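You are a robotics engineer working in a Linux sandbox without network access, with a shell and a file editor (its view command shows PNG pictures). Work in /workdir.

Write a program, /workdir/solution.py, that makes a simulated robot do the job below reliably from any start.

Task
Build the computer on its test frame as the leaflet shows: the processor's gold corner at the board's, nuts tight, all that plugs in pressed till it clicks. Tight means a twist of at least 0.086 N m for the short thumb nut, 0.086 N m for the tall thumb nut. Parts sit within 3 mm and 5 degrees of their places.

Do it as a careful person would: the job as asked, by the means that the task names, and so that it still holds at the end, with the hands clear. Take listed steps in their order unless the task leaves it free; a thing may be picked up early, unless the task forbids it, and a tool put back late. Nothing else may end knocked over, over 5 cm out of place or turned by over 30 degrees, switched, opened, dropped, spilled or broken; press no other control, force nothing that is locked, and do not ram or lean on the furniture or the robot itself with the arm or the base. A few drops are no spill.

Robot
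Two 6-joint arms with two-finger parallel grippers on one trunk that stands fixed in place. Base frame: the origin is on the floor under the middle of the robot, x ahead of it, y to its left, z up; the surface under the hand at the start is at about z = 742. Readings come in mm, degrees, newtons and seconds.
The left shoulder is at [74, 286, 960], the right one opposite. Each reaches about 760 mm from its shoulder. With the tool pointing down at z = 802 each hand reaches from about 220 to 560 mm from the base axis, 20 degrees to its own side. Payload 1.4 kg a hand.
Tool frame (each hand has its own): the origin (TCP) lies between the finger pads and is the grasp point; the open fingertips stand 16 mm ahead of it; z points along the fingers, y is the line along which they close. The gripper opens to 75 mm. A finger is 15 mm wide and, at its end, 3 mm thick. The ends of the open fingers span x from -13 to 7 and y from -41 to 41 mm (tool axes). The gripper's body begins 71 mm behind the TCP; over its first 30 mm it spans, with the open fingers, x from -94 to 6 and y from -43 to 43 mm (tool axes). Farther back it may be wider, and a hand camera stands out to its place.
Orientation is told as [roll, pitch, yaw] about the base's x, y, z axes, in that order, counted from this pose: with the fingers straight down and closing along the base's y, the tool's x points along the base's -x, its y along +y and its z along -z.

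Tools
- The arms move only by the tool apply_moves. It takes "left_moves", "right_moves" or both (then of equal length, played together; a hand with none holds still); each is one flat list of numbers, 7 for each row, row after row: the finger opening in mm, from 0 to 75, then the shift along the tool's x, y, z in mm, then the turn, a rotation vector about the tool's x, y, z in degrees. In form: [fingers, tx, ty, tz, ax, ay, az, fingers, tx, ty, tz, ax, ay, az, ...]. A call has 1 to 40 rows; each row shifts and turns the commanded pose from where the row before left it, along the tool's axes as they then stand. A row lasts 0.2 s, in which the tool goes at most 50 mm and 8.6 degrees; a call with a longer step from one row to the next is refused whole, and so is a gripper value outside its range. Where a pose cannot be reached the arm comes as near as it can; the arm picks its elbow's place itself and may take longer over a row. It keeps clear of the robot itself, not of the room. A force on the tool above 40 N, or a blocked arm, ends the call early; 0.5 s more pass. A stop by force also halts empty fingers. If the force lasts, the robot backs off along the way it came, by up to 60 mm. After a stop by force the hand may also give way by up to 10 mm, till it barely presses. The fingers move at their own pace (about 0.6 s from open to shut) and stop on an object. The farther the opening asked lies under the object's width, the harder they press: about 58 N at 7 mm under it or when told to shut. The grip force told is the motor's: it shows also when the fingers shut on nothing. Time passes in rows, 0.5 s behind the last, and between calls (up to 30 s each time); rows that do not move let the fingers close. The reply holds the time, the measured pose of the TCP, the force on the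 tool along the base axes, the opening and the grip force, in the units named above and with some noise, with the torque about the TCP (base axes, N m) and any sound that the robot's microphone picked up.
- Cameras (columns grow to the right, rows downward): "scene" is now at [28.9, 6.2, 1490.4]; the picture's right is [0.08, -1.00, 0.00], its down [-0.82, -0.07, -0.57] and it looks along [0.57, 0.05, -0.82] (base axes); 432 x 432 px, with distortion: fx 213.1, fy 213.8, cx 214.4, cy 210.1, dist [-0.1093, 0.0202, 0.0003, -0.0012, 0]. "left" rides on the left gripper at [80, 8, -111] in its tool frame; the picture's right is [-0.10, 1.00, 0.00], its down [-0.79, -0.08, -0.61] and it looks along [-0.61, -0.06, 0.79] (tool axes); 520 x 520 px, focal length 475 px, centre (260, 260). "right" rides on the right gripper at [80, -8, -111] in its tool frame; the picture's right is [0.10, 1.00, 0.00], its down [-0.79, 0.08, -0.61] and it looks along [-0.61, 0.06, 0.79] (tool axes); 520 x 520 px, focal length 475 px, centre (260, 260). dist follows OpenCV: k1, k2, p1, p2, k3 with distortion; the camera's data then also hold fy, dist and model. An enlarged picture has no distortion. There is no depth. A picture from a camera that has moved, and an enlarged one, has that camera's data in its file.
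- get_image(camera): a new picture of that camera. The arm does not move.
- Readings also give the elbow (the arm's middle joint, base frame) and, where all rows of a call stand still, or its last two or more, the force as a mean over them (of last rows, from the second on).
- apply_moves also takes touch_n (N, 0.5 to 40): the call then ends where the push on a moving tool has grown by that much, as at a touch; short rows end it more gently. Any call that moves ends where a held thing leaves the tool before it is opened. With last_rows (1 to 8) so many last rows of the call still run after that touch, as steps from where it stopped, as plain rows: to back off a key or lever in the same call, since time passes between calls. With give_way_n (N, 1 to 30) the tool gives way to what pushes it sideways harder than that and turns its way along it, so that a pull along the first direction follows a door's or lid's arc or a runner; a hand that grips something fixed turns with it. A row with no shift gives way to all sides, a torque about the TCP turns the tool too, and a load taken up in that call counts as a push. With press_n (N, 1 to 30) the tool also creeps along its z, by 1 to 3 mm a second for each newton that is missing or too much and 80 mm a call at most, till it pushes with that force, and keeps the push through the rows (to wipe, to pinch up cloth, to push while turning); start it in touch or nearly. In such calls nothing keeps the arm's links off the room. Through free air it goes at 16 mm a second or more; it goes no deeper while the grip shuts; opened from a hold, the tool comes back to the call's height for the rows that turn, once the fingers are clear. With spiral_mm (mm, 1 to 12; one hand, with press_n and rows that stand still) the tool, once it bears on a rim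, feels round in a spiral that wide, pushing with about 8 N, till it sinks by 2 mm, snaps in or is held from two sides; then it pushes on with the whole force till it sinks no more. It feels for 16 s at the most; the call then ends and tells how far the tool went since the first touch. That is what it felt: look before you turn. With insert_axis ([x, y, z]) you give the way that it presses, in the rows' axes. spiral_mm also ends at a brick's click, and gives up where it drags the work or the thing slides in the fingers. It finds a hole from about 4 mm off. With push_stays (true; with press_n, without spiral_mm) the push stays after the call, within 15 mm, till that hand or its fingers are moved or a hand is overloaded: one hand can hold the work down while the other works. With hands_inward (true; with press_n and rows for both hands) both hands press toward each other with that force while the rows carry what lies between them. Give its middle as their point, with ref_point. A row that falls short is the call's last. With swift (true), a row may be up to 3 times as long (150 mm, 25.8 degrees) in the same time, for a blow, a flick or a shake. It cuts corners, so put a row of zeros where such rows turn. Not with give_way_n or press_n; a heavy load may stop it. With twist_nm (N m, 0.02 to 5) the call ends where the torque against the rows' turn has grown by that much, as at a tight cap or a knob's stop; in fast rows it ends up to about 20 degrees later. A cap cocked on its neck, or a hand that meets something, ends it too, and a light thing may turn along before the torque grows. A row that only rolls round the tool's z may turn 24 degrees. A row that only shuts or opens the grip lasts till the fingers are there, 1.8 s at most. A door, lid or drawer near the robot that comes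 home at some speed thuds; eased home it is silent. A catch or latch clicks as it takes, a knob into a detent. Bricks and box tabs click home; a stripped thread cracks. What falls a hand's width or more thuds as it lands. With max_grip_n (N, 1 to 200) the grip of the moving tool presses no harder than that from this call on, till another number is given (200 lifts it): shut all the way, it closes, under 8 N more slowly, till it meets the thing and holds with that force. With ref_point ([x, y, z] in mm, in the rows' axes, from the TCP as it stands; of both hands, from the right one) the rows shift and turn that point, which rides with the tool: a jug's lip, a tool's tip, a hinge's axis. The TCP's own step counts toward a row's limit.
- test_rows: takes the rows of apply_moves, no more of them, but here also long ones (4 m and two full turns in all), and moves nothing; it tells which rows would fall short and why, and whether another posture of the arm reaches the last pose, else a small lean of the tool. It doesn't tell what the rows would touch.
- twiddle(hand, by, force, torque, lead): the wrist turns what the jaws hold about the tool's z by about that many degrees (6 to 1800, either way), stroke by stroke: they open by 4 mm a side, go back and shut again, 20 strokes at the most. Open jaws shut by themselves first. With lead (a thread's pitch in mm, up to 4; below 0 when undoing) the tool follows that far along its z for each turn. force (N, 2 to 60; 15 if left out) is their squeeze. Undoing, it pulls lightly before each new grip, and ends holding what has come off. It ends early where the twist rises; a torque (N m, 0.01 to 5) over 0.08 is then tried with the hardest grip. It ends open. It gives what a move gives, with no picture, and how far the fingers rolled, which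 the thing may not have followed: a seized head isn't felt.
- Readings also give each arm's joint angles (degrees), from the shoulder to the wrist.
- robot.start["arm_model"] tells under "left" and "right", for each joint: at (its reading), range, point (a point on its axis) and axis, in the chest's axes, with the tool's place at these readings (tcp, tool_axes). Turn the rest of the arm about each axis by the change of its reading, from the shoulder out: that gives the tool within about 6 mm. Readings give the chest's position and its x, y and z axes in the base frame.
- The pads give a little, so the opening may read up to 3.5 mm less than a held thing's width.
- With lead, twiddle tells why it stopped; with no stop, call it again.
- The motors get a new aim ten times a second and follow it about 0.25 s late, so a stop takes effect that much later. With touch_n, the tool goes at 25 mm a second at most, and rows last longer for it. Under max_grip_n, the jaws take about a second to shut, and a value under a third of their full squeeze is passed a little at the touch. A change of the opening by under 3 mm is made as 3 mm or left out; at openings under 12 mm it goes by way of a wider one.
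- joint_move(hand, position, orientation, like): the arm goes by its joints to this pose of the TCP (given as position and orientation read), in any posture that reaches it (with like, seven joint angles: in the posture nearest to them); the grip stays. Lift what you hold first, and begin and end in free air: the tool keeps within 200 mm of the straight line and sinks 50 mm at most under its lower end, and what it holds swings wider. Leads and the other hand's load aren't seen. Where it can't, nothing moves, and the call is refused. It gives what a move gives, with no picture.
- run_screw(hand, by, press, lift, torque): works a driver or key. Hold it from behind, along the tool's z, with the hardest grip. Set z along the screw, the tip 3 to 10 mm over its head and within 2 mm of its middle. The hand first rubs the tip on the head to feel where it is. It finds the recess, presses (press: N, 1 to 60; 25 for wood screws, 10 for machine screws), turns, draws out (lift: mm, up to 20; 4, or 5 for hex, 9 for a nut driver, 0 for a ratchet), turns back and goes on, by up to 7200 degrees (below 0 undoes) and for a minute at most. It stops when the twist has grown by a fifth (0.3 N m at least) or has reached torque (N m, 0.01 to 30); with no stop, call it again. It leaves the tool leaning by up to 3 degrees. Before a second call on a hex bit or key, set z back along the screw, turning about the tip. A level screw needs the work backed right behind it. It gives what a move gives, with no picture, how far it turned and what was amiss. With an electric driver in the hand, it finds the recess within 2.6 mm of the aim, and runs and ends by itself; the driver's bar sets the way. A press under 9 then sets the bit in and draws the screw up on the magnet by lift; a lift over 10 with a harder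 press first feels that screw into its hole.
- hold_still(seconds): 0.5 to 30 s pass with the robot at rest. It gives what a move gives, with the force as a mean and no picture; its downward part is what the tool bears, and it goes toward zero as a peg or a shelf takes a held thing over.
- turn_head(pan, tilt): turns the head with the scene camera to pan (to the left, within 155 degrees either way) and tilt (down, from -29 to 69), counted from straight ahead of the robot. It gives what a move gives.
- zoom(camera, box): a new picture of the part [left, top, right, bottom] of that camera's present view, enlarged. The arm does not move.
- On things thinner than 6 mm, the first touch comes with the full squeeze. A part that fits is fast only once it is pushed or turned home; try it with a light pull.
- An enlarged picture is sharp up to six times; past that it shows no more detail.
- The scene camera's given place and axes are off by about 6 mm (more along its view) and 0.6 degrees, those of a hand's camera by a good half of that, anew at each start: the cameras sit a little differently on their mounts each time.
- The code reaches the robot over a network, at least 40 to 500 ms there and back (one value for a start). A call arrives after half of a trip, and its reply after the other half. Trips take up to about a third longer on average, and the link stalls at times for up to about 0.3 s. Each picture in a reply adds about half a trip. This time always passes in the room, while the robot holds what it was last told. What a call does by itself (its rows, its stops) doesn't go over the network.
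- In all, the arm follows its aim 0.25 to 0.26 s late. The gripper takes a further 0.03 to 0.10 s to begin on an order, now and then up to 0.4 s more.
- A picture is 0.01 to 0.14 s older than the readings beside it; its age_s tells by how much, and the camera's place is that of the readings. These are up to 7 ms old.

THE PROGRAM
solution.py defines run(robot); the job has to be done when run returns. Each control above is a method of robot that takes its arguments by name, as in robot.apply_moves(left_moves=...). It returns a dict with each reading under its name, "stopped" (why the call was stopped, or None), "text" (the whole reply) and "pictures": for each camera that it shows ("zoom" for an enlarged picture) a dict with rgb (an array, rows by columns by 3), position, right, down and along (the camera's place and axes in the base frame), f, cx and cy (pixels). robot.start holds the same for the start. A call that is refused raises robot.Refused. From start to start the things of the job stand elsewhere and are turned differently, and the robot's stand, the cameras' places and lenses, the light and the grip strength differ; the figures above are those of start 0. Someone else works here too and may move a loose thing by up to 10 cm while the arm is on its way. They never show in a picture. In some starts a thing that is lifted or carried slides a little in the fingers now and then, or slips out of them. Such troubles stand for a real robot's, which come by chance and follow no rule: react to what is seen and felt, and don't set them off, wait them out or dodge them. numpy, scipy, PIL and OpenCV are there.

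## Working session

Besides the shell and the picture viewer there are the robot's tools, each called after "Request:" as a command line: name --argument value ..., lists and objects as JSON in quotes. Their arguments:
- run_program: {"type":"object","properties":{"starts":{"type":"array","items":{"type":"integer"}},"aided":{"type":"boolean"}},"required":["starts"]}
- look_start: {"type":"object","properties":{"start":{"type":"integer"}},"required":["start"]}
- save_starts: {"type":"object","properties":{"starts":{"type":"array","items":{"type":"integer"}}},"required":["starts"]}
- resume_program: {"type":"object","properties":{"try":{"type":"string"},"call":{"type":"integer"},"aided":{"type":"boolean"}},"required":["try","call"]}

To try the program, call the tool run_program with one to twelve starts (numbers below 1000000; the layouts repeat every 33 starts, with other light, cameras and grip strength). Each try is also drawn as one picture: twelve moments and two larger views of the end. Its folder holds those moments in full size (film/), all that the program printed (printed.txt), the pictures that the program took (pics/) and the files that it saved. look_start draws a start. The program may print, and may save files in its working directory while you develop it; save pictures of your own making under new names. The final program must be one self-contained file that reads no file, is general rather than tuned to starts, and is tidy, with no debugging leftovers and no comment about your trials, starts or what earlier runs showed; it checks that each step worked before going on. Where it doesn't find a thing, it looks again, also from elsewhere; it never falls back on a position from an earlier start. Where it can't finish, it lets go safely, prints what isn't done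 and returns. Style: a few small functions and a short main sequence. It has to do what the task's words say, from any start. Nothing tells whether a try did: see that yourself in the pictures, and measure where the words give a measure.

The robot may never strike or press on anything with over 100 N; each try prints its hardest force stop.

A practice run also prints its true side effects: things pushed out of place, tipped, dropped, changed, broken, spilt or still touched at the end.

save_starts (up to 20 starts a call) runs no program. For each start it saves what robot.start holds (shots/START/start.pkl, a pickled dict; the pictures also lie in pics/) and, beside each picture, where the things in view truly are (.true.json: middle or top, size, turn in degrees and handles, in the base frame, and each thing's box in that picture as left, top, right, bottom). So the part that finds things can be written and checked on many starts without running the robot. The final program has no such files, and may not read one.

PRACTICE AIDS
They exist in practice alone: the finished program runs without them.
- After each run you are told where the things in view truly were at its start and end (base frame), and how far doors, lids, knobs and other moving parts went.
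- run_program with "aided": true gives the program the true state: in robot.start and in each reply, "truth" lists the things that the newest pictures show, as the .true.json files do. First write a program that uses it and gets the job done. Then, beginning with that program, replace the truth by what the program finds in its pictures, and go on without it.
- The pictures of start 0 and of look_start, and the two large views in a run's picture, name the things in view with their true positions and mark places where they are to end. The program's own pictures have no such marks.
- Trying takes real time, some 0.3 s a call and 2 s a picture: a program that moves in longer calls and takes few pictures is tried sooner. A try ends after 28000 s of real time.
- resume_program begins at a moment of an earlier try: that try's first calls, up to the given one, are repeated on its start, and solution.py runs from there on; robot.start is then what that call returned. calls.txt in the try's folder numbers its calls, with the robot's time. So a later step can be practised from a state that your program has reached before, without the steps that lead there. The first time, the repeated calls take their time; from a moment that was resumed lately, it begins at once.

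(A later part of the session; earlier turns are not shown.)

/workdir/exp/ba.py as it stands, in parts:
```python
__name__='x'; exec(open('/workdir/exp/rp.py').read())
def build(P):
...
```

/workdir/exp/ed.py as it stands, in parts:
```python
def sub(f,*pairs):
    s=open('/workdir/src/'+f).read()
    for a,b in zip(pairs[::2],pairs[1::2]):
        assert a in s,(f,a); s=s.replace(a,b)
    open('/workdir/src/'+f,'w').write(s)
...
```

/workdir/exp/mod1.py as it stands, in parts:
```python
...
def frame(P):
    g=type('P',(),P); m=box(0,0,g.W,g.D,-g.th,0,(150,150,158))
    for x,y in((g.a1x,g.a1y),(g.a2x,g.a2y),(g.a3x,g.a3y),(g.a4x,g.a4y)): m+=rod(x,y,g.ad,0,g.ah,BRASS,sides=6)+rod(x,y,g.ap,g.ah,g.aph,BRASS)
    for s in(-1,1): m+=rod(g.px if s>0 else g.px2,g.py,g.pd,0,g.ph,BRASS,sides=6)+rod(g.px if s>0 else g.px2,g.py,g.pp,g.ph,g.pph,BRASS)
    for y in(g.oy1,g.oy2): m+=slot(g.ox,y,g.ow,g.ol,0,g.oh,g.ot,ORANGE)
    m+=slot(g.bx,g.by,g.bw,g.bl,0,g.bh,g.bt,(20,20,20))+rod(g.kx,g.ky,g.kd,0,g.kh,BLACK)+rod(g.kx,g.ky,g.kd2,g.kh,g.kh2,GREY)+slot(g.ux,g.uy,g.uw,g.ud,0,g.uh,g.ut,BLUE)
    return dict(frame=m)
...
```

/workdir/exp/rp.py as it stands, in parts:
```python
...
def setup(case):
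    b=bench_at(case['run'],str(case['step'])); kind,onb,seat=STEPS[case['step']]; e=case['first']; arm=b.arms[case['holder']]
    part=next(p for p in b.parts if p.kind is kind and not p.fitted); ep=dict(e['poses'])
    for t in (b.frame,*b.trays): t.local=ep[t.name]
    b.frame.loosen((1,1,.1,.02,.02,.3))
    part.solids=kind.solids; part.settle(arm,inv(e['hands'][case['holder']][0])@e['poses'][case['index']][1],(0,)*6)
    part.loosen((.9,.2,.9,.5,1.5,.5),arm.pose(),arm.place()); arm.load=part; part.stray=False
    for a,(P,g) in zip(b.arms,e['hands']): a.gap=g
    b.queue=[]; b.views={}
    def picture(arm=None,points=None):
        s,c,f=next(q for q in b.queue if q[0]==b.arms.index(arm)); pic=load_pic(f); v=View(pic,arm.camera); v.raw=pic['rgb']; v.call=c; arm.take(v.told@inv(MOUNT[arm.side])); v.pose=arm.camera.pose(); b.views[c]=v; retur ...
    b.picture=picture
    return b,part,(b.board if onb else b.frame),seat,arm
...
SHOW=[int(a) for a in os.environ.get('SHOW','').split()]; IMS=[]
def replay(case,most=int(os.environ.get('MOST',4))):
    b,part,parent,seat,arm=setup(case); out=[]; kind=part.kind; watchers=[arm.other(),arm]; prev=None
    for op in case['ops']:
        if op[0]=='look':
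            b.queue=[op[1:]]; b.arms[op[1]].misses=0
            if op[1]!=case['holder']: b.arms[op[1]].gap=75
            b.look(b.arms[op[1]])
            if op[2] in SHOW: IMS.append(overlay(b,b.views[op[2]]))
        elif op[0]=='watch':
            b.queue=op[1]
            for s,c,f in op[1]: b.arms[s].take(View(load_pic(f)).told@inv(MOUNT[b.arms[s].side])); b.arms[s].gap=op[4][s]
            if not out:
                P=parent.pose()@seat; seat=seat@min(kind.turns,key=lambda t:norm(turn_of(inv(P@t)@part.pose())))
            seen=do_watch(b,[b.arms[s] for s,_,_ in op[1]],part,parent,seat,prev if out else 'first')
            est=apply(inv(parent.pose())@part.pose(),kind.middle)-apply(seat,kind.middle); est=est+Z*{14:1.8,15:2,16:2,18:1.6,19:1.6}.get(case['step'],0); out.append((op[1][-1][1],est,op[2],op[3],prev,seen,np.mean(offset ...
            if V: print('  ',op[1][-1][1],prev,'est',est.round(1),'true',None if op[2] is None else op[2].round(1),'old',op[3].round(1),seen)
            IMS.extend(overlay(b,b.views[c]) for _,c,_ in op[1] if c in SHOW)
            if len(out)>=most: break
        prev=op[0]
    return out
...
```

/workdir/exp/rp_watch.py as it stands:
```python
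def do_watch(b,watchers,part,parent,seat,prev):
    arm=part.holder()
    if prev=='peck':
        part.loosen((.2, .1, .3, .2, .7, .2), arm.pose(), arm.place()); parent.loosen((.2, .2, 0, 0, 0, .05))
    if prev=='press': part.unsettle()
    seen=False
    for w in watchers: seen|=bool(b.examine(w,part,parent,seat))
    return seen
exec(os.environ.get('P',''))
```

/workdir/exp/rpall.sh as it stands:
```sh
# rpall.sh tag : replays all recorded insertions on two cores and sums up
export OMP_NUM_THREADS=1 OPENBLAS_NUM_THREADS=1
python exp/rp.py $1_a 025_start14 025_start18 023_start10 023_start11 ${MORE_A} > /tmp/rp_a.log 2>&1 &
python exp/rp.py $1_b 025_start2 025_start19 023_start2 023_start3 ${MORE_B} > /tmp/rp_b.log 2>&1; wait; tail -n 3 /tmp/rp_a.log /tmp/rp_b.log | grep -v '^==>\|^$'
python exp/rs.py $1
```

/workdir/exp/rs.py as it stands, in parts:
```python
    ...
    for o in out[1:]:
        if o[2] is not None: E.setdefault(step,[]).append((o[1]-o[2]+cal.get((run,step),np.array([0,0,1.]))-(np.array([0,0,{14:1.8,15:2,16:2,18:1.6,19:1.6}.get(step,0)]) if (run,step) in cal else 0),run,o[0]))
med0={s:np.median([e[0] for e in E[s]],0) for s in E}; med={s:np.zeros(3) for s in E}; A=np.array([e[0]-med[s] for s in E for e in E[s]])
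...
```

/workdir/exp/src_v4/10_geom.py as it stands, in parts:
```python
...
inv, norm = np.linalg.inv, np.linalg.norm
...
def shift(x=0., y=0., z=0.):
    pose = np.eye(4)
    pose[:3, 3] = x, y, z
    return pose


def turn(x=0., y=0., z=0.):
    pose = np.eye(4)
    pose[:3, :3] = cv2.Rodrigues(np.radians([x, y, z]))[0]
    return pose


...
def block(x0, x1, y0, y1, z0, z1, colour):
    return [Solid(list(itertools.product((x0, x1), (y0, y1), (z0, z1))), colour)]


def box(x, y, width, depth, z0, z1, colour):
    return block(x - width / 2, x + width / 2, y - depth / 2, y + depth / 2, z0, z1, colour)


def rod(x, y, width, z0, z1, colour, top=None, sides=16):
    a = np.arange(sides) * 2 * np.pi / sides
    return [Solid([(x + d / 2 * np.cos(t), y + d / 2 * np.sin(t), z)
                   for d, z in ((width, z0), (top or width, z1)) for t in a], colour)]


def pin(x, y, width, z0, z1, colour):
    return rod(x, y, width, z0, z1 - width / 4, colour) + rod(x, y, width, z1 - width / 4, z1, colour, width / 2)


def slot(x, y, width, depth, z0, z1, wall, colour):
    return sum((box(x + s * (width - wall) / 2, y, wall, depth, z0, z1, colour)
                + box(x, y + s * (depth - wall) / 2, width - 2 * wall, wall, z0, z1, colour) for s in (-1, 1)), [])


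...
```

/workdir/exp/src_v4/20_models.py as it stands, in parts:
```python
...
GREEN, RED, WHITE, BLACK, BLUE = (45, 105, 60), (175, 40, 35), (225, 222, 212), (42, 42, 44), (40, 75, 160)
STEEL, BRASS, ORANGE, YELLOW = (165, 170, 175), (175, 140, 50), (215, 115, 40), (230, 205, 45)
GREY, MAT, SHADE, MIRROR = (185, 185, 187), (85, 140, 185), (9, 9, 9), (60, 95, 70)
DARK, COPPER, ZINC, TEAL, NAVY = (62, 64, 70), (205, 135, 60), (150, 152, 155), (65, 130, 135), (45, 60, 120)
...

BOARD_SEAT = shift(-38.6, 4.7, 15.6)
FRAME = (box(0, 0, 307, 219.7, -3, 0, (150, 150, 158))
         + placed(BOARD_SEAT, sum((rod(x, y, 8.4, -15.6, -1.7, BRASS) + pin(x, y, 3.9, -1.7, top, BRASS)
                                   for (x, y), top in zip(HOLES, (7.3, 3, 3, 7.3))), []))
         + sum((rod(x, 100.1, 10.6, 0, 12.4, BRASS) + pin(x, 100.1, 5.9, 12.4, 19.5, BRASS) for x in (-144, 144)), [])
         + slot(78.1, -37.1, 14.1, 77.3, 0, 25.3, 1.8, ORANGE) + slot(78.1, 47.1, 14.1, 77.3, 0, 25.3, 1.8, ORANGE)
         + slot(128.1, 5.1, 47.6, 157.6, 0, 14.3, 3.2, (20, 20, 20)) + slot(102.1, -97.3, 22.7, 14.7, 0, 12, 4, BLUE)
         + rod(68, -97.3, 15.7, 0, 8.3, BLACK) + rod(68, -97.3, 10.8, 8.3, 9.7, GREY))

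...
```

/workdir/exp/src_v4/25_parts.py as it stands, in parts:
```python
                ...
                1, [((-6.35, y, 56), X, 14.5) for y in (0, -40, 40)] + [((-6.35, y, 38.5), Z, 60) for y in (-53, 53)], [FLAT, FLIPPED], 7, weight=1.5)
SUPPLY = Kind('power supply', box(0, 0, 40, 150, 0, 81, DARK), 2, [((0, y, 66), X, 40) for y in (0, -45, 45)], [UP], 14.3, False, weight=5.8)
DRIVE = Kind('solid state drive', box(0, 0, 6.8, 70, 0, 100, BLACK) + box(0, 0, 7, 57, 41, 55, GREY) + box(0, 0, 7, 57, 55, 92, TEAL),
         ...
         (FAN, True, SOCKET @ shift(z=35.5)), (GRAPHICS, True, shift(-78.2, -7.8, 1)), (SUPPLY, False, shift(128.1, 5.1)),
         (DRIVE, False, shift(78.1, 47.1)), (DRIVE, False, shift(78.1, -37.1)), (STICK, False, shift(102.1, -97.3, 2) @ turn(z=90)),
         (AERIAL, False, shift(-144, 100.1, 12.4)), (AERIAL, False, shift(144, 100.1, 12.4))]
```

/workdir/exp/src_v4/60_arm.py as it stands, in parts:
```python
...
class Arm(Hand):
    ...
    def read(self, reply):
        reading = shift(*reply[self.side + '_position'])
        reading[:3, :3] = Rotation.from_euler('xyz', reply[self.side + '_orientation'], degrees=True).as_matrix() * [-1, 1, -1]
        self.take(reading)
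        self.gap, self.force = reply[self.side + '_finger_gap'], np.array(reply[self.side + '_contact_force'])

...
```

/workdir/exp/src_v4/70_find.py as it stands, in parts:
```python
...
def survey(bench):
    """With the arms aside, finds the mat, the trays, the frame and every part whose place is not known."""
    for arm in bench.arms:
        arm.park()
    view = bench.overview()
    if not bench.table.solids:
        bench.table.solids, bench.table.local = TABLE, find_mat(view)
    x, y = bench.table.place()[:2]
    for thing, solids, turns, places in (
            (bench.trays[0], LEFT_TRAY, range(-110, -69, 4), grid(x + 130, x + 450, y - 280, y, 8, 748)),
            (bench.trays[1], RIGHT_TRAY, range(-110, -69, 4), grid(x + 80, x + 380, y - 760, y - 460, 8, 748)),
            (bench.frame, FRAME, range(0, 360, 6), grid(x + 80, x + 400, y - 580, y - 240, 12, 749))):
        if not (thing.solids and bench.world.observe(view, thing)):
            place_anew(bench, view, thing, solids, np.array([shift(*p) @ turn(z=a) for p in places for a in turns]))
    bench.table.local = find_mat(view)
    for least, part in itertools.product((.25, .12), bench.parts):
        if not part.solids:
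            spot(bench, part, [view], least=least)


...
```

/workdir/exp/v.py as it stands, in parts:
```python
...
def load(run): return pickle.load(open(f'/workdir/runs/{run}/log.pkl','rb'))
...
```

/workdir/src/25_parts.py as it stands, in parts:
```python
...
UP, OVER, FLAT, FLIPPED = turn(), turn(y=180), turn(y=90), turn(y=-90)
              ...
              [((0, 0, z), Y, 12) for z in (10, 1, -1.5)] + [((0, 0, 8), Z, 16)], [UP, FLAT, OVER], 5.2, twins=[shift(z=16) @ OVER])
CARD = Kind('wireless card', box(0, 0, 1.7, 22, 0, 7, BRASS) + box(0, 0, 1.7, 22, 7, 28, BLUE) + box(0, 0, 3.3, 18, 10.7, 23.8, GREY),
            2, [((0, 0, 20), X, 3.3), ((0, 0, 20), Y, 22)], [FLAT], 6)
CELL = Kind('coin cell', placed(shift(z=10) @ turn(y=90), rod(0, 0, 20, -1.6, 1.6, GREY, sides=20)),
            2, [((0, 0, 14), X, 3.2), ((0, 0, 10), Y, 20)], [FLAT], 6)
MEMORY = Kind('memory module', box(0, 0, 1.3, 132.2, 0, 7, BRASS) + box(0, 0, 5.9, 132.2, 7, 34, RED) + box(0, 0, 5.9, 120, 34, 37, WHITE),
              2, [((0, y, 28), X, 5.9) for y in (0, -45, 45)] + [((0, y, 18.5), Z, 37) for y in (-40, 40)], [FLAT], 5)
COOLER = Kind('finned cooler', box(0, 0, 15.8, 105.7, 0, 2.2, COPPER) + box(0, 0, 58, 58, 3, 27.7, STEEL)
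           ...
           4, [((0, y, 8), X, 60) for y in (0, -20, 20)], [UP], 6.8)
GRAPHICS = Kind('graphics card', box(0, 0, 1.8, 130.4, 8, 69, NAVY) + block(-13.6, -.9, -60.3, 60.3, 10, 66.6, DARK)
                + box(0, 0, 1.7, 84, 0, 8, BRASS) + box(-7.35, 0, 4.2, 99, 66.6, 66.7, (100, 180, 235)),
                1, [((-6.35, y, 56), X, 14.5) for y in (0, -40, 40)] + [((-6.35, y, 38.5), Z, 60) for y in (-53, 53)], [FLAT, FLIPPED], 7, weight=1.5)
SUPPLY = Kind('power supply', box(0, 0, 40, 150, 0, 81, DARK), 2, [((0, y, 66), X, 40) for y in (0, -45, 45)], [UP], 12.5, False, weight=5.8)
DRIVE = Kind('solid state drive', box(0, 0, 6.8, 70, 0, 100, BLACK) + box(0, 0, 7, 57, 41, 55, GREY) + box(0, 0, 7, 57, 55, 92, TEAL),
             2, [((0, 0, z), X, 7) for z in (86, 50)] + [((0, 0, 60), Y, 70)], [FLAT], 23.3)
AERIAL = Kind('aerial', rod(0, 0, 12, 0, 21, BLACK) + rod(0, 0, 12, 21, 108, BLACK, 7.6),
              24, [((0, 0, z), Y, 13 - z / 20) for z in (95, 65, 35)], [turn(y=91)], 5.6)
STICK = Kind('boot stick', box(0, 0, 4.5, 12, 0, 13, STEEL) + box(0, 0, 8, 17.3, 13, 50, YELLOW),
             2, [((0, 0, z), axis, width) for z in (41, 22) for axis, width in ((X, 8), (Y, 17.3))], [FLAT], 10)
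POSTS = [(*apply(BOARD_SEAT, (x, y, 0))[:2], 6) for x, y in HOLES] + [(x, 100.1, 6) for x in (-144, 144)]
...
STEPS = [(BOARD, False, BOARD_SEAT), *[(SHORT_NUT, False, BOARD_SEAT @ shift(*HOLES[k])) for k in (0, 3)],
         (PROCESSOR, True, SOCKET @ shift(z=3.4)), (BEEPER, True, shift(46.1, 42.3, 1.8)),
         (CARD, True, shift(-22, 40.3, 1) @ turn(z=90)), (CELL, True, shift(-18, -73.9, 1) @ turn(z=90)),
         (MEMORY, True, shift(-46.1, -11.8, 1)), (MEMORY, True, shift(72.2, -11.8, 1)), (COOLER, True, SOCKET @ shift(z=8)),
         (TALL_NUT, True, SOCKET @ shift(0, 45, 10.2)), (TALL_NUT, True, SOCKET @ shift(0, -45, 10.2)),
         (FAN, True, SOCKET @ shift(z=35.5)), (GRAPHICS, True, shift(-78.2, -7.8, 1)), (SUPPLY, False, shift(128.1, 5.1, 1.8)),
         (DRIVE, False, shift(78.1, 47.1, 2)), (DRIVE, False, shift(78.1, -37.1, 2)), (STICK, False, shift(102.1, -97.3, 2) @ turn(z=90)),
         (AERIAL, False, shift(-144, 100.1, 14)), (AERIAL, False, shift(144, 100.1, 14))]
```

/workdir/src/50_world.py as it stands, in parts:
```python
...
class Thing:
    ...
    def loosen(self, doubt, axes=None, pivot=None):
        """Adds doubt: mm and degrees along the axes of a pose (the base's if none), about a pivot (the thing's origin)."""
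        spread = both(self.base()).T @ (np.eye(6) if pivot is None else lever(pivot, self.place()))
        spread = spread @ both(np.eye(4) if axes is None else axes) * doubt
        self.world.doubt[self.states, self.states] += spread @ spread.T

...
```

```bash
cd /workdir; cat > /tmp/e.py <<'E'
exec(open('/workdir/exp/ed.py').read())
sub('25_parts.py',"shift(128.1, 5.1, 1.8)","shift(128.1, 4.9)","shift(78.1, 47.1, 2)","shift(78.1, 47.1)","shift(78.1, -37.1, 2)","shift(78.1, -37.1)","shift(102.1, -97.3, 2)","shift(102.1, -97.3)",
 "100.1, 14)","100.1, 12.1)","[UP], 12.5, False","[UP], 14.3, False","[FLAT], 23.3)","[FLAT], 25.4)","[FLAT], 10)","[FLAT], 12)","[turn(y=91)], 5.6)","[turn(y=91)], 6.3)",
 "shift(-22, 40.3, 1)","shift(-22, 40.3, .4)","shift(-18, -73.9, 1)","shift(-18, -73.9)","shift(-46.1, -11.8, 1)","shift(-46.1, -11.8, .4)","shift(72.2, -11.8, 1)","shift(72.2, -11.8, .4)","shift(-78.2, -7.8, 1)","shift(-78.2, -7.8, .4)",
 "box(0, 0, 1.7, 22, 7, 28, BLUE) + box(0, 0, 3.3, 18, 10.7, 23.8, GREY)","box(0, 0, 1.7, 22, 7, 30, BLUE) + box(0, 0, 3.3, 18.2, 11.3, 25.6, GREY)",
 "[((0, 0, 20), X, 3.3), ((0, 0, 20), Y, 22)], [FLAT], 6)","[((0, 0, 21), X, 3.3), ((0, 0, 21), Y, 22)], [FLAT], 6.5)","((0, 0, 10), Y, 20)], [FLAT], 6)","((0, 0, 10), Y, 20)], [FLAT], 6.5)",
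 "box(0, 0, 1.3, 132.2, 0, 7, BRASS) + box(0, 0, 5.9, 132.2, 7, 34, RED) + box(0, 0, 5.9, 120, 34, 37, WHITE)","box(0, 0, 1.3, 132.6, 0, 6.7, BRASS) + box(0, 0, 6, 132.6, 6.7, 32.9, RED) + box(0, 0, 6, 120.2, 32.9, 36.6, WHITE)",
 "((0, y, 28), X, 5.9)","((0, y, 27.5), X, 6)","[FLAT], 5)","[FLAT], 5.6)","[FLAT, FLIPPED], 7,","[FLAT, FLIPPED], 7.5,",
 "box(0, 0, 1.8, 130.4, 8, 69, NAVY) + block(-13.6, -.9, -60.3, 60.3, 10, 66.6, DARK)","box(0, 0, 1.8, 130, 8, 69, NAVY) + block(-13.6, -.9, -60, 60, 10, 66.6, DARK)",
 "box(0, 0, 40, 150, 0, 81, DARK)","box(0, 0, 40, 149.4, 0, 81, DARK)",
 "box(0, 0, 6.8, 70, 0, 100, BLACK) + box(0, 0, 7, 57, 41, 55, GREY) + box(0, 0, 7, 57, 55, 92, TEAL)","box(0, 0, 6.6, 69.7, 0, 100, BLACK) + box(0, 0, 6.8, 56.5, 40, 54.4, GREY) + box(0, 0, 6.8, 56.5, 54.4, 92.3, TEAL)")
sub('20_models.py',"shift(-38.6, 4.7, 15.6)","shift(-38.8, 4.4, 14.5)","box(0, 0, 307, 219.7, -3, 0, (150, 150, 158))","block(-153.5, 156.3, -109.8, 109.8, -2.6, 0, (150, 150, 158))","8.4, -15.6, -1.7","8.4, -14.5, -1.7",
 "rod(x, 100.1, 10.6, 0, 12.4, BRASS) + pin(x, 100.1, 5.9, 12.4, 19.5, BRASS)","rod(x, 100.1, 10.2, 0, 12.1, BRASS) + pin(x, 100.1, 5.9, 12.1, 19.3, BRASS)",
 "14.1, 77.3, 0, 25.3, 1.8","14.2, 77.3, 0, 25.4, 1.8","slot(128.1, 5.1, 47.6, 157.6, 0, 14.3, 3.2,","slot(128.1, 4.9, 47.7, 157.4, 0, 14.3, 2.4,","slot(102.1, -97.3, 22.7, 14.7, 0, 12, 4, BLUE)","slot(102.1, -97.3, 22.6, 15.2, 0, 12, 4.2, BLUE)","8.3, 9.7, GREY","8.3, 10, GREY")
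sub('70_find.py',"y - 240, 12, 749)","y - 240, 12, 749.6)")
E
python /tmp/e.py; python - <<'E'
s=open('/workdir/exp/rp.py').read()
s=s.replace("est=est+Z*{14:1.8,15:2,16:2,18:1.6,19:1.6}.get(case['step'],0); ","")
s=s.replace("    b.frame.loosen((1,1,.1,.02,.02,.3))\n","""    b.frame.loosen((1,1,.1,.02,.02,.3))
    if int(case['run'][:3])<26:
        b.frame.local=shift(z=.6)@b.frame.local
        for p in b.parts:
            if p.fitted and p.parent in(b.frame,b.board): p.local=p.local.copy(); p.local[2,3]=min((s for k,_,s in STEPS if k is p.kind),key=lambda s:norm(s[:2,3]-p.local[:2,3]))[2,3]
""")
s=s.replace("'true',None if op[2] is None else op[2].round(1),'old',op[3].round(1)","'true',None if op[2] is None else (op[2]-CAL.get((case['run'],case['step']),Z)).round(1)")
s=s.replace("SHOW=[","CAL=pickle.load(open('/workdir/exp/ins/cal.pkl','rb')); SHOW=[")
open('/workdir/exp/rp.py','w').write(s)
s=open('/workdir/exp/rs.py').read()
s=s.replace("-(np.array([0,0,{14:1.8,15:2,16:2,18:1.6,19:1.6}.get(step,0)]) if (run,step) in cal else 0)","")
open('/workdir/exp/rs.py','w').write(s)
E
time bash exp/rpall.sh n1; python exp/rs.py n1 m | sed -n 2p
```

```text
n 334 time 795 xy50/90/99 [0.97, 2.54, 8.96] z [0.54, 2.74, 6.36]
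medians 
36 bad: 5/19:0@135[3.  2.  0.5] 3/10:1@145[1.6 2.7 0.1] 3/11:1@214[-0.1  0.4  2. ] 5/19:1@184[0.  2.2 0.4] 5/14:7@698[-0.4 -1.7  3.1] 5/18:7@662[0.5 0.1 4.3] 5/2:7@567[0.8 2.8 3.4] 5/19:7@507[0.2 1.6 2.4] 3/2:7@511[0.3 2.1 3.3] 5/18:8@690[-0.1 -0.4  2.3] 3/10:8@544[-0.   2.2 -0.8] 5/2:8@595[-0.7  1.6  2.5] 3/2:8@541[0.3 1.3 2. ] 3/3:8@751[ 0.3 -2.9  1.2] 5/2:11@767[ 5.1  0.7 -0.2] 3/2:11@739[ 3.8 -0.4  0.1] 5/18:15@1082[-1.3 11.1 -5.4] 3/10:15@1079[-0.2  2.7 -0.6] 3/11:15@1080[ 0.2  2.5 -0.7] 5/19:15@976[ 1.2 -7.2 -4.1] 5/14:16@1432[-0.8  2.2  1. ] 5/18:16@1168[-1.   7.8 -5.1] 3/10:16@1109[-0.8  0.8  2.4] 5/19:16@1003[ 1.2 -2.  -1.6] 3/2:16@1109[ 0.1 -3.5 -0.3] 3/3:16@1218[-0.5  7.9 -1.8] 5/18:18@1237[-0.2 -0.4  2. ] 3/10:18@1199[-0.9  0.1  2.4] 3/11:18@1312[ 2.1 -0.3  5.8] 5/2:18@1586[0.1 1.7 3.8] 5/19:18@1078[-0.3 -1.  11.7] 3/2:18@1225[ 2.2  0.5 -1.1] 3/3:18@1323[ 1.5 -2.6 -1.3] 5/18:19@1331[-1.8 -0.2  3.8] 3/10:19@1243[1.4 0.2 4.9] 3/2:19@1271[-2.3 -0.1  2.6]
big 1849 none 3 zero 0 [0.3, 0.35, 0.45, 0.56]
parts 1112 none 0 zero 12 [0.28, 0.36, 0.53, 0.7]
medians {0: [-0.1, -0.3, 0.5], 1: [0.0, 0.8, 0.4], 2: [0.6, 0.4, 0.3], 3: [-0.3, 0.0, -0.5], 4: [-0.3, -0.4, -0.0], 5: [-0.7, 0.1, -0.7], 7: [0.4, 0.3, 2.4], 8: [-0.1, 0.5, 0.7], 9: [0.1, -0.4, 0.1], 10: [-0.2, 0.1, 0.0], 11: [-0.3, 0.2, 0.3], 12: [-0.3, -0.5, -0.1], 13: [-0.4, 0.1, 0.2], 14: [0.3, 0.1, -0.5], 15: [-0.3, 0.2, -0.7], 16: [-0.3, 0.1, -0.2], 17: [-0.1, 0.2, 0.3], 18: [0.4, -0.4, 1.5], 19: [-0.6, -0.2, 1.0]}
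real	6m50.113s
user	13m8.540s
sys	0m2.431s
```

```bash
cd /workdir; V=2 MOST=2 SHOW="1074 1075 1078 1079 562 563 566 567 1072 1073" python exp/rp.py t 025_start18:15 025_start2:7 025_start19:18 2>&1 | grep -v "tray" | cut -c1-110
```

```text
025_start18 15 solid state drive
      ~ 1068 frame 0.4 [-0.2  1.4  0.5  0.1 -0.   0.1] 0.3s
      ~ 1068 main board 0.42 [ 0.1  0.1 -0.1 -0.  -0.   0. ] 0.1s
      ~ 1070 frame 0.48 [ 1.2 -0.  -0.6 -0.1 -0.1 -0.2] 0.2s
      ~ 1070 main board 0.46 [ 0.1  0.  -0.1 -0.  -0.  -0. ] 0.1s
      ~ 1071 frame 0.52 [ 0.  0.  0. -0.  0. -0.] 0.1s
      ~ 1071 solid state drive 0.61 [-1.5  0.1  1.8  0.2 -0.2  0.3] 0.3s
      ~ 1072 frame 0.38 [-0.1 -0.1  0.2  0.   0.   0. ] 0.3s
      ~ 1072 solid state drive 0.54 [ 3.2  0.  -2.1 -0.1 -0.8 -0.6] 0.2s
   1072 look est [ 2.7  2.5 43. ] true [ 2.7 -2.1 45. ] True
      ~ 1074 frame 0.54 [ 0. -0. -0. -0.  0.  0.] 0.1s
      ~ 1074 solid state drive 0.54 [-2.8 -0.9  3.5 -0.5  0.7  0.5] 0.2s
      ~ 1075 frame 0.41 [-0.4  0.1  0.2  0.   0.   0. ] 0.3s
      ~ 1075 solid state drive 0.47 [ 0.4  0.4 -2.1  0.3  0.  -0.4] 0.2s
   1075 watch est [ 0.3 -3.  29.2] true [ 0.6 -6.  30. ] True
025_start2 7 memory module
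      ~ 557 frame 0.44 [-1.  -0.3 -0.  -0.   0.1  0.1] 0.2s
      ~ 557 main board 0.46 [-0.  -0.   0.1 -0.   0.  -0. ] 0.1s
      ~ 559 frame 0.4 [-0.8  0.1  0.2 -0.1  0.1 -0.1] 0.4s
      ~ 559 main board 0.4 [-0. -0.  0. -0. -0.  0.] 0.3s
      ~ 560 main board 0.41 [-0. -0.  0. -0.  0.  0.] 0.4s
      ~ 560 memory module 0.64 [ 0.1 -0.   0.2 -0.1 -0.3  0.1] 0.3s
      ~ 561 main board 0.42 [ 0.  0.  0. -0. -0. -0.] 0.1s
      ~ 561 memory module 0.67 [-3.9  1.   3.9  1.2  1.5  0. ] 0.1s
   561 look est [-1.2  4.6 31.6] true [-1.1  0.9 27. ] True
      ~ 563 main board 0.44 [-0. -0. -0. -0.  0.  0.] 0.1s
      ~ 563 memory module 0.5 [ 2.6 -0.3 -4.3 -1.3 -1.5 -0.1] 0.3s
      ~ 564 main board 0.42 [ 1.5 -0.7 -0.5 -0.1 -0.1 -0.2] 0.4s
      ~ 564 memory module 0.74 [-2.4  0.8  3.2  1.5  1.1  0.1] 0.1s
   564 watch est [ 1.4  1.7 12.4] true [ 1.2 -1.9  9. ] True
025_start19 18 aerial
      ~ 1070 frame 0.49 [-2.  -0.4  0.2 -0.   0.2  0.2] 0.3s
      ~ 1070 main board 0.54 [-0.  -0.1 -0.  -0.   0.1  0. ] 0.1s
      ~ 1071 frame 0.47 [-0.   0.2  0.2  0.   0.   0. ] 0.1s
      ~ 1071 aerial 0.66 [ 0.9  0.2 -1.2  1.2  0.6 -0. ] 0.1s
      ~ 1072 frame 0.37 [ 4.  -1.  -1.1  0.4  0.1 -0.6] 0.3s
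      ~ 1072 aerial 0.54 [-0.7 -1.1  0.3 -0.8  0.4 -0.1] 0.1s
   1072 look est [-7.   3.8 26.4] true [-11.1   1.4  21. ] True
      ~ 1074 frame 0.45 [-3.3  0.8  0.1  0.   0.   0.5] 0.2s
      ~ 1074 aerial 0.59 [ 1.9 -2.4 -1.1  0.4  0.   0.1] 0.1s
      ~ 1075 frame 0.28 [-0.2  0.3  0.4 -0.1 -0.2  0.1] 0.2s
      ~ 1075 aerial 0.52 [-2.7  4.   2.6  1.8  1.4 -0.1] 0.2s
   1075 watch est [ 1.7  1.3 14.2] true [-2.  -0.1  8. ] True
```

View /tmp/m.png

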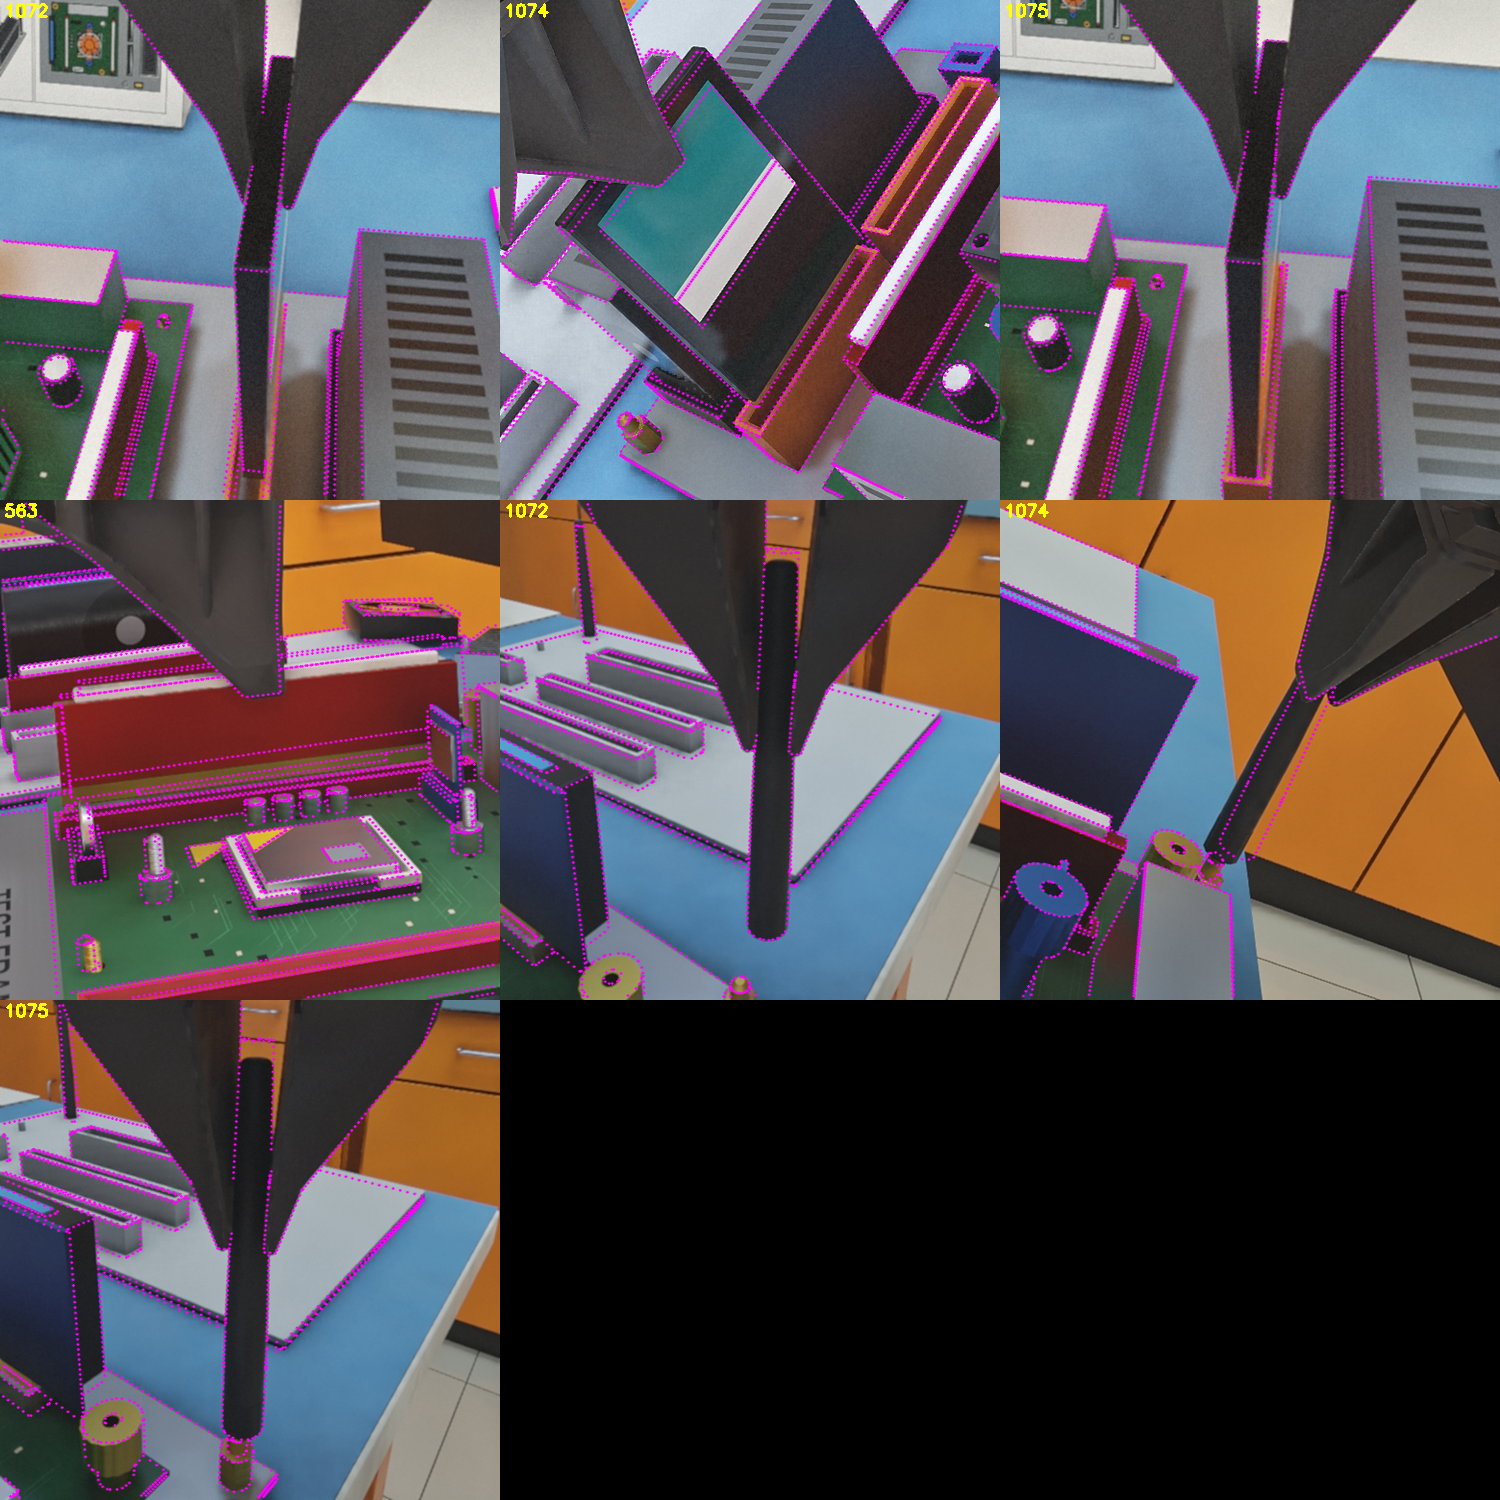

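```bash
cd /workdir; grep -n "outline(\|fit(\|locate(\|observe(\|examine(" src/*.py | cut -c1-190; sed -n 1,179p src/55_search.py | grep -n "outline\|fit(\|locate" 
```

```text
src/30_vision.py:65:def outline(view, bodies, others=(), spacing=5.):
src/30_vision.py:121:def fit(view, bodies, others, pivot, spread, reaches, start, spacing):
src/30_vision.py:129:        points, normals, colours, known = outline(view, [(s, motion @ p) for s, p in bodies], others, spacing)
src/30_vision.py:190:def locate(view, bodies, others, pivot, spread):
src/30_vision.py:192:    points, normals, _, _ = outline(view, bodies, others)
src/30_vision.py:200:    tries = [fit(view, bodies, others, pivot, spread, (8, 5), start, spacing) for start in starts]
src/30_vision.py:202:    return fit(view, bodies, others, pivot, spread, (4, 3), best[0], min(spacing, 4))
src/50_world.py:178:    def observe(self, view, thing, whole=None, bodies=None, least=.24):
src/50_world.py:191:            motion, information, support = locate(view, bodies, self.bodies(group), thing.place(), spread)
src/55_search.py:161:            motion, information, support = locate(e.view, [(looks.solids, pose)], e.scene, pivot, spread)
src/65_bench.py:134:        found = [self.world.observe(view, thing) for thing in (self.frame, self.board, *self.trays) if thing.solids
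src/65_bench.py:135:                 and not isinstance(thing.parent, Arm) and len(outline(view, thing.bodies(), hands)[0]) > 150]
src/65_bench.py:140:            arm.checks += bool(self.world.observe(view, arm, bodies=arm.bodies()[:2]))
src/65_bench.py:143:    def examine(self, arm, part, parent=None, seat=None):
src/65_bench.py:149:        if parent and self.world.observe(view, parent, self.frame, least=LEAST) == 0:
src/65_bench.py:151:        return view if self.world.observe(view, part) else None
src/70_find.py:17:        if not (thing.solids and bench.world.observe(view, thing)):
src/70_find.py:36:    bench.world.observe(view, thing)
src/80_skills.py:77:            if bench.world.observe(close[-1], part) != 0:
src/80_skills.py:134:    view = bench.examine(arm, part)
src/80_skills.py:139:    bench.examine(arm, part)
src/80_skills.py:142:    bench.examine(arm, part)
src/80_skills.py:163:    bench.examine(giver, part)
src/80_skills.py:169:            if not any([bench.examine(taker, part), bench.examine(giver, part)]) and back == 45:
src/80_skills.py:205:    bench.examine(arm, part)
src/85_fit.py:43:            seen |= bool(bench.examine(watcher, part, parent, seat))
src/85_fit.py:89:            views = [view for watcher in watchers if (view := bench.examine(watcher, part, parent, seat))]
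161:            motion, information, support = locate(e.view, [(looks.solids, pose)], e.scene, pivot, spread)
```

```bash
cd /workdir; cat src/55_search.py
```

```text
# ---------------------------------------------------------------- searching for things whose place is not known

def mosaic(pictures, camera):
    """One view made of enlarged pictures of one camera."""
    views = [View(picture, camera) for picture in pictures]
    corners = np.concatenate([([(0, 0), view.size - 1] - view.centre) / view.f for view in views]) * views[0].f
    low, high = corners.min(0), corners.max(0)
    grid = np.stack(np.meshgrid(*map(np.arange, low, high)), -1) / views[0].f
    rgb = np.zeros((*grid.shape[:2], 3), np.uint8)
    for view, picture in zip(views, pictures):
        pixels = view.centre + view.f * grid
        rgb[view.shows(pixels, 0)] = read_at(picture['rgb'], pixels)[view.shows(pixels, 0)]
    return View({**pictures[0], 'rgb': rgb, 'cx': -low[0] - PIXEL, 'cy': -low[1] - PIXEL}, camera)


def find_mat(view):
    """The pose of the mat's front left corner."""
    points = np.stack(np.meshgrid(np.arange(100, 800, 2.), np.arange(-800, 800, 2.), TABLE_TOP, indexing='ij'), -1)[:, :, 0]
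    red, green, blue = np.moveaxis(read_at(view.rgb, view.project(points)[0]), 2, 0)
    mask = (blue > 1.35 * red + 5) & (green > 1.2 * red)
    mask = cv2.morphologyEx(np.uint8(mask & (blue > .6 * np.median(blue[mask]))), cv2.MORPH_OPEN, np.ones((2, 2)))
    first, last = points[mask.sum(1) > 45, 0, 0][[0, -1]]
    filled = mask[abs(points[:, 0, 0] - first - MAT_DEPTH / 2) < MAT_DEPTH / 2].sum(0) > 12
    right = np.convolve(2. * filled - 1 + filled, np.ones(MAT_WIDTH // 2), 'valid').argmax()
    return shift(first if first > CHEST_FRONT + 30 else min(first, last - MAT_DEPTH - 39), points[0, right, 1] + MAT_WIDTH, TABLE_TOP)


class Looks:
    """A shape as points on its surface, with their normals, weights and colours, and points on its edges."""

    def __init__(self, solids, folds=1):
        random, faces, seams = np.random.default_rng(0), [], []
        for solid in solids:
            hull = ConvexHull(solid.points)
            corners, ends = solid.points[hull.simplices], solid.points[solid.edges]
            area = np.cumsum(norm(np.cross(corners[:, 1] - corners[:, 0], corners[:, 2] - corners[:, 0]), axis=1) / 2)
            count = int(area[-1] ** .5 * min(2.5, 8 / len(solids) + .3)) + 1
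            face = np.searchsorted(area, (np.arange(count) + .5) / count * area[-1])
            points = (random.dirichlet(np.ones(3), count)[..., None] * corners[face]).sum(1)
            faces.append(np.c_[points, hull.equations[face, :3], np.tile([area[-1] / count, *solid.colour], (count, 1))])
            seams.append(np.c_[ends[:, 0], ends[:, 1] - ends[:, 0], solid.faces[:, 0], solid.faces[:, 1]])
        faces, seams = np.concatenate(faces), np.concatenate(seams)
        faces = random.permutation(faces[distance_to(solids, faces[:, :3] + .03 * faces[:, 3:6]) > 0])
        length = np.cumsum(norm(seams[:, 3:6], axis=1))
        seams = seams[np.searchsorted(length, np.linspace(0, length[-1], 400, endpoint=False))]
        seams[:, :3] += seams[:, 3:6] * (np.arange(400)[:, None] * .618 % 1)
        self.seams = np.float32(random.permutation(seams[distance_to(solids, seams[:, :3] + .05 * (seams[:, 6:9] + seams[:, 9:])) > 0])[:240])
        self.colours, self.which = np.unique(faces[:, 7:], axis=0, return_inverse=True)
        weights = faces[:, 6] / np.bincount(self.which, faces[:, 6])[self.which] ** .6
        self.points, self.normals = np.float32(faces[:, :3]), np.float32(faces[:, 3:6] * weights[:, None])
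        self.solids, self.folds, self.size = solids, folds, norm(np.ptp(self.points, axis=0))
        self.middle = np.r_[0, 0, self.points[:, 2].mean()] if folds > 1 else self.points.mean(0)


class Evidence:
    """Tells how much better than the known scene a shape in some pose explains the colours and the edges in a view."""

    def __init__(self, view, scene):
        self.view, self.scene, self.maps = view, scene, {}
        pixels = np.stack(np.meshgrid(*(np.arange(0., n, 2) for n in view.size)), -1)
        self.depth, owner, colour = (v.reshape(*pixels.shape[:2], *v.shape[1:]) for v in cast(view, scene, pixels.reshape(-1, 2)))
        seen, self.mm = view.rgb[::2, ::2], view.f / np.median(self.depth[owner >= 0]) / 2
        light = (colour.sum(2) > 300) & (colour[..., 2] > 150) & (seen.sum(2) > 0)
        self.seen = seen * np.clip(np.median(colour[light].sum(1) / seen[light].sum(1)), .7, 1.7) if light.sum() > 99 else seen
        points = view.pose[:3, 3] + view.rays(pixels) * self.depth[..., None]
        shade = Heights([body for body in scene if body[0] not in (PALM, *FINGERS)]).at(points, 6) > points[..., 2] + 3
        match = np.maximum(colour_match(self.seen, colour), shade * colour_match(self.seen, colour * .35))
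        self.explained = np.where(seen.sum(2) == 0, 1, np.where(owner < 0, .5, match))
        known = cv2.morphologyEx(np.float32(colour), cv2.MORPH_GRADIENT, np.ones((3, 3))).max(2) > 15
        self.edges = orientation_field(view, 1.)[::2, ::2] * np.float32(1 - .8 * known)[..., None]
        stripes = (norm(cv2.GaussianBlur(self.edges, (0, 0), max(2 * self.mm, 3)), axis=2) / .35) ** 4
        self.edges, self.explained = self.edges / (1 + stripes[..., None]), self.explained / (1 + stripes)
        self.seen += (cv2.GaussianBlur(self.seen, (0, 0), 1.2 * self.mm) - self.seen) * (stripes / (1 + stripes))[..., None]

    def colours(self, looks):
        """For each colour of a shape, how well it suits each pixel: in itself and against the known scene, taken together."""
        if looks not in self.maps:
            self.maps[looks] = np.float32([colour_match(self.seen, colour * .9) - .7 * self.explained for colour in looks.colours])
        return self.maps[looks]

    def cells(self, local):
        """For points in the camera's axes, their cells in the maps and whether they are in sight."""
        u, v = ((self.view.centre[k] + self.view.f * local[k] / np.maximum(local[2], 1)) / 2 + .5 for k in (0, 1))
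        inside = (u >= 0) & (v >= 0) & (u < self.depth.shape[1]) & (v < self.depth.shape[0])
        cells = np.int32(v * inside) * self.depth.shape[1] + np.int32(u * inside)
        return cells, inside & (local[2] < self.depth.ravel()[cells] + 4)

    def suggests(self, looks, points):
        """How much unexplained colour of the shape, and how many unexplained edges, there are round each point."""
        cells, seen = self.cells(apply(inv(self.view.pose), points + 8 * Z).T)
        odd = (self.colours(looks).max(0) - .3 * self.explained).clip(0) + norm(self.edges, axis=2)
        return seen * cv2.blur(odd, (int(looks.size / 3 * self.mm) + 1,) * 2).ravel()[cells]

    def score(self, looks, poses, blur, share=1.):
        """For each pose, sums for the colours and for the edges, blurred by so many mm, and their weights."""
        poses = np.float32(inv(self.view.pose) @ poses)
        turns, places = poses[:, :3, :3].transpose(1, 0, 2), poses[:, :3, 3].T[..., None]
        eyes, count, seams = -(turns * places).sum(0), int(len(looks.points) * share), looks.seams[:int(len(looks.seams) * share)]

        def facing(points, normals):
            return eyes @ normals.T - (points * normals).sum(1)

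        cells, seen = self.cells(turns @ looks.points[:count].T + places)
        weight = facing(looks.points[:count], looks.normals[:count]).clip(0) / norm(eyes, axis=1, keepdims=True)
        gain = self.colours(looks).reshape(len(looks.colours), -1)[looks.which[:count], cells]
        sums = [(gain * weight * seen).sum(1), (weight * (.4 + .6 * seen)).sum(1)]
        if blur not in self.maps:
            width = max(blur * self.mm, .5)
            self.maps[blur] = cv2.GaussianBlur(self.edges, (0, 0), width).reshape(-1, 2).T * np.float32(np.hypot(1, width))
        (x, y, z), (dx, dy, dz) = local, _ = turns @ seams[:, :3].T + places, turns @ seams[:, 3:6].T
        (cells, seen), a, b = self.cells(local), y * dz - z * dy, z * dx - x * dz
        first, second = facing(seams[:, :3], seams[:, 6:9]) > 0, facing(seams[:, :3], seams[:, 9:]) > 0
        weight = (first != second) + np.float32(.5) * (first & ((seams[:, 6:9] * seams[:, 9:]).sum(1) < .7) & second)
        gain = ((self.maps[blur][0][cells] * (a * a - b * b) + self.maps[blur][1][cells] * 2 * a * b) / (a * a + b * b + 1e-3)).clip(-.3, .7)
        return np.array(sums + [(gain * weight * seen).sum(1), (weight * (.4 + .6 * seen)).sum(1)])


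def rate(evidence, looks, poses, blur, share=1.):
    """For each pose, how well the colours and how well the edges speak for it in all the views."""
    sums = np.hstack([sum(e.score(looks, poses[k:k + 1000], blur, share) for e in evidence) for k in range(0, len(poses), 1000)])
    return sums[0] / (sums[1].mean() + 1e-6) + sums[2] / (sums[3] + 1e-6)


def jitter(random, poses, pivot, doubt):
    """The poses, each shifted and turned at random about a point of the shape."""
    steps, places = random.normal(size=(len(poses), 6)) * doubt, poses[:, :3, :3] @ pivot + poses[:, :3, 3]
    moved = poses.copy()
    moved[:, :3, :3] = Rotation.from_rotvec(steps[:, 3:], degrees=True).as_matrix() @ poses[:, :3, :3]
    moved[:, :3, 3] = places + steps[:, :3] - moved[:, :3, :3] @ pivot
    return moved


def distinct(poses, scores, looks, gap, count):
    """The best poses, no two of which are alike, and not all in one neighbourhood."""
    poses, scores, chosen = poses[np.argsort(-scores)[:3000]], -np.sort(-scores)[:3000], []
    marks = poses[:, :3, :3] @ (looks.middle + looks.size / 4 * np.r_[[Z, -Z]]).T + poses[:, :3, 3:]
    while len(chosen) < count and scores.max() > -np.inf:
        k = scores.argmax()
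        chosen.append(poses[k])
        spin = abs(np.angle((poses[:, :3, 0] @ poses[k, :3, :2] @ [1, 1j]) ** looks.folds)) / looks.folds
        away = norm(marks - marks[k], axis=1).max(1)
        scores = np.where(np.maximum(away, spin * looks.size / 3) > gap, scores - 2 / count * (away < 2 * looks.size), -np.inf)
    return np.array(chosen)


def seek(evidence, looks, poses, doubt, unlikely, known=(), tries=6):
    """Improves the best of many poses by trial, then fits them and the known ones to the edges. Gives the best merit and its pose.

    unlikely gives a penalty for each of some poses."""
    random, found = np.random.default_rng(0), []
    for level, (fine, count) in enumerate(((1, 150), (.6, 60), (.35, 25), (.2, tries))):
        scores = rate(evidence, looks, poses, fine * looks.size / 30, 1 if level else .35) - unlikely(poses)
        best = distinct(poses, scores, looks, looks.size / 12 + doubt[0] * (count == tries), count)
        poses = np.r_[best, jitter(random, np.repeat(best, 3000 // count, 0), looks.middle, fine * np.array(doubt))]
    for pose in [*known, *best]:
        spread, supports, sums = np.diag(np.square(doubt)) / 4, [], 0
        for e in evidence:
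            pivot = apply(pose, looks.middle)
            motion, information, support = locate(e.view, [(looks.solids, pose)], e.scene, pivot, spread)
            pose, spread = about(pivot, motion) @ pose, inv(information) + np.diag([2] * 3 + [.1] * 3)
            supports, sums = supports + list(support), sums + e.score(looks, pose[None], looks.size / 100)[:, 0]
        merit = (sums[::2] / np.maximum(sums[1::2], 1e-6)).sum() - unlikely(pose[None])[0]
        found.append((merit * sum(supports) / (len(supports) + 5), pose))
    return max(found, key=lambda f: f[0])


def favour(view, scene, solids, pose, other):
    """How much better the colours in a view suit a shape in the other pose, at each pixel where the two poses differ."""
    corners = view.project(apply(pose, np.concatenate([solid.box for solid in solids])))[0].clip(0, view.size - 1)
    pixels = np.stack(np.meshgrid(*np.linspace(corners.min(0), corners.max(0), 40).T), -1)
    (_, owner, first), (_, _, second) = (cast(view, [(solids, p), *scene], pixels.reshape(-1, 2)) for p in (pose, other))
    seen, differ = read_at(view.rgb, pixels).reshape(-1, 3), (owner == 0) & (norm(first - second, axis=1) > 80)
    return list((colour_match(seen, second) - colour_match(seen, first))[differ])


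def grid(x0, x1, y0, y1, step, z=0.):
    return np.stack(np.meshgrid(np.arange(x0, x1, step), np.arange(y0, y1, step), z), -1).reshape(-1, 3)
```

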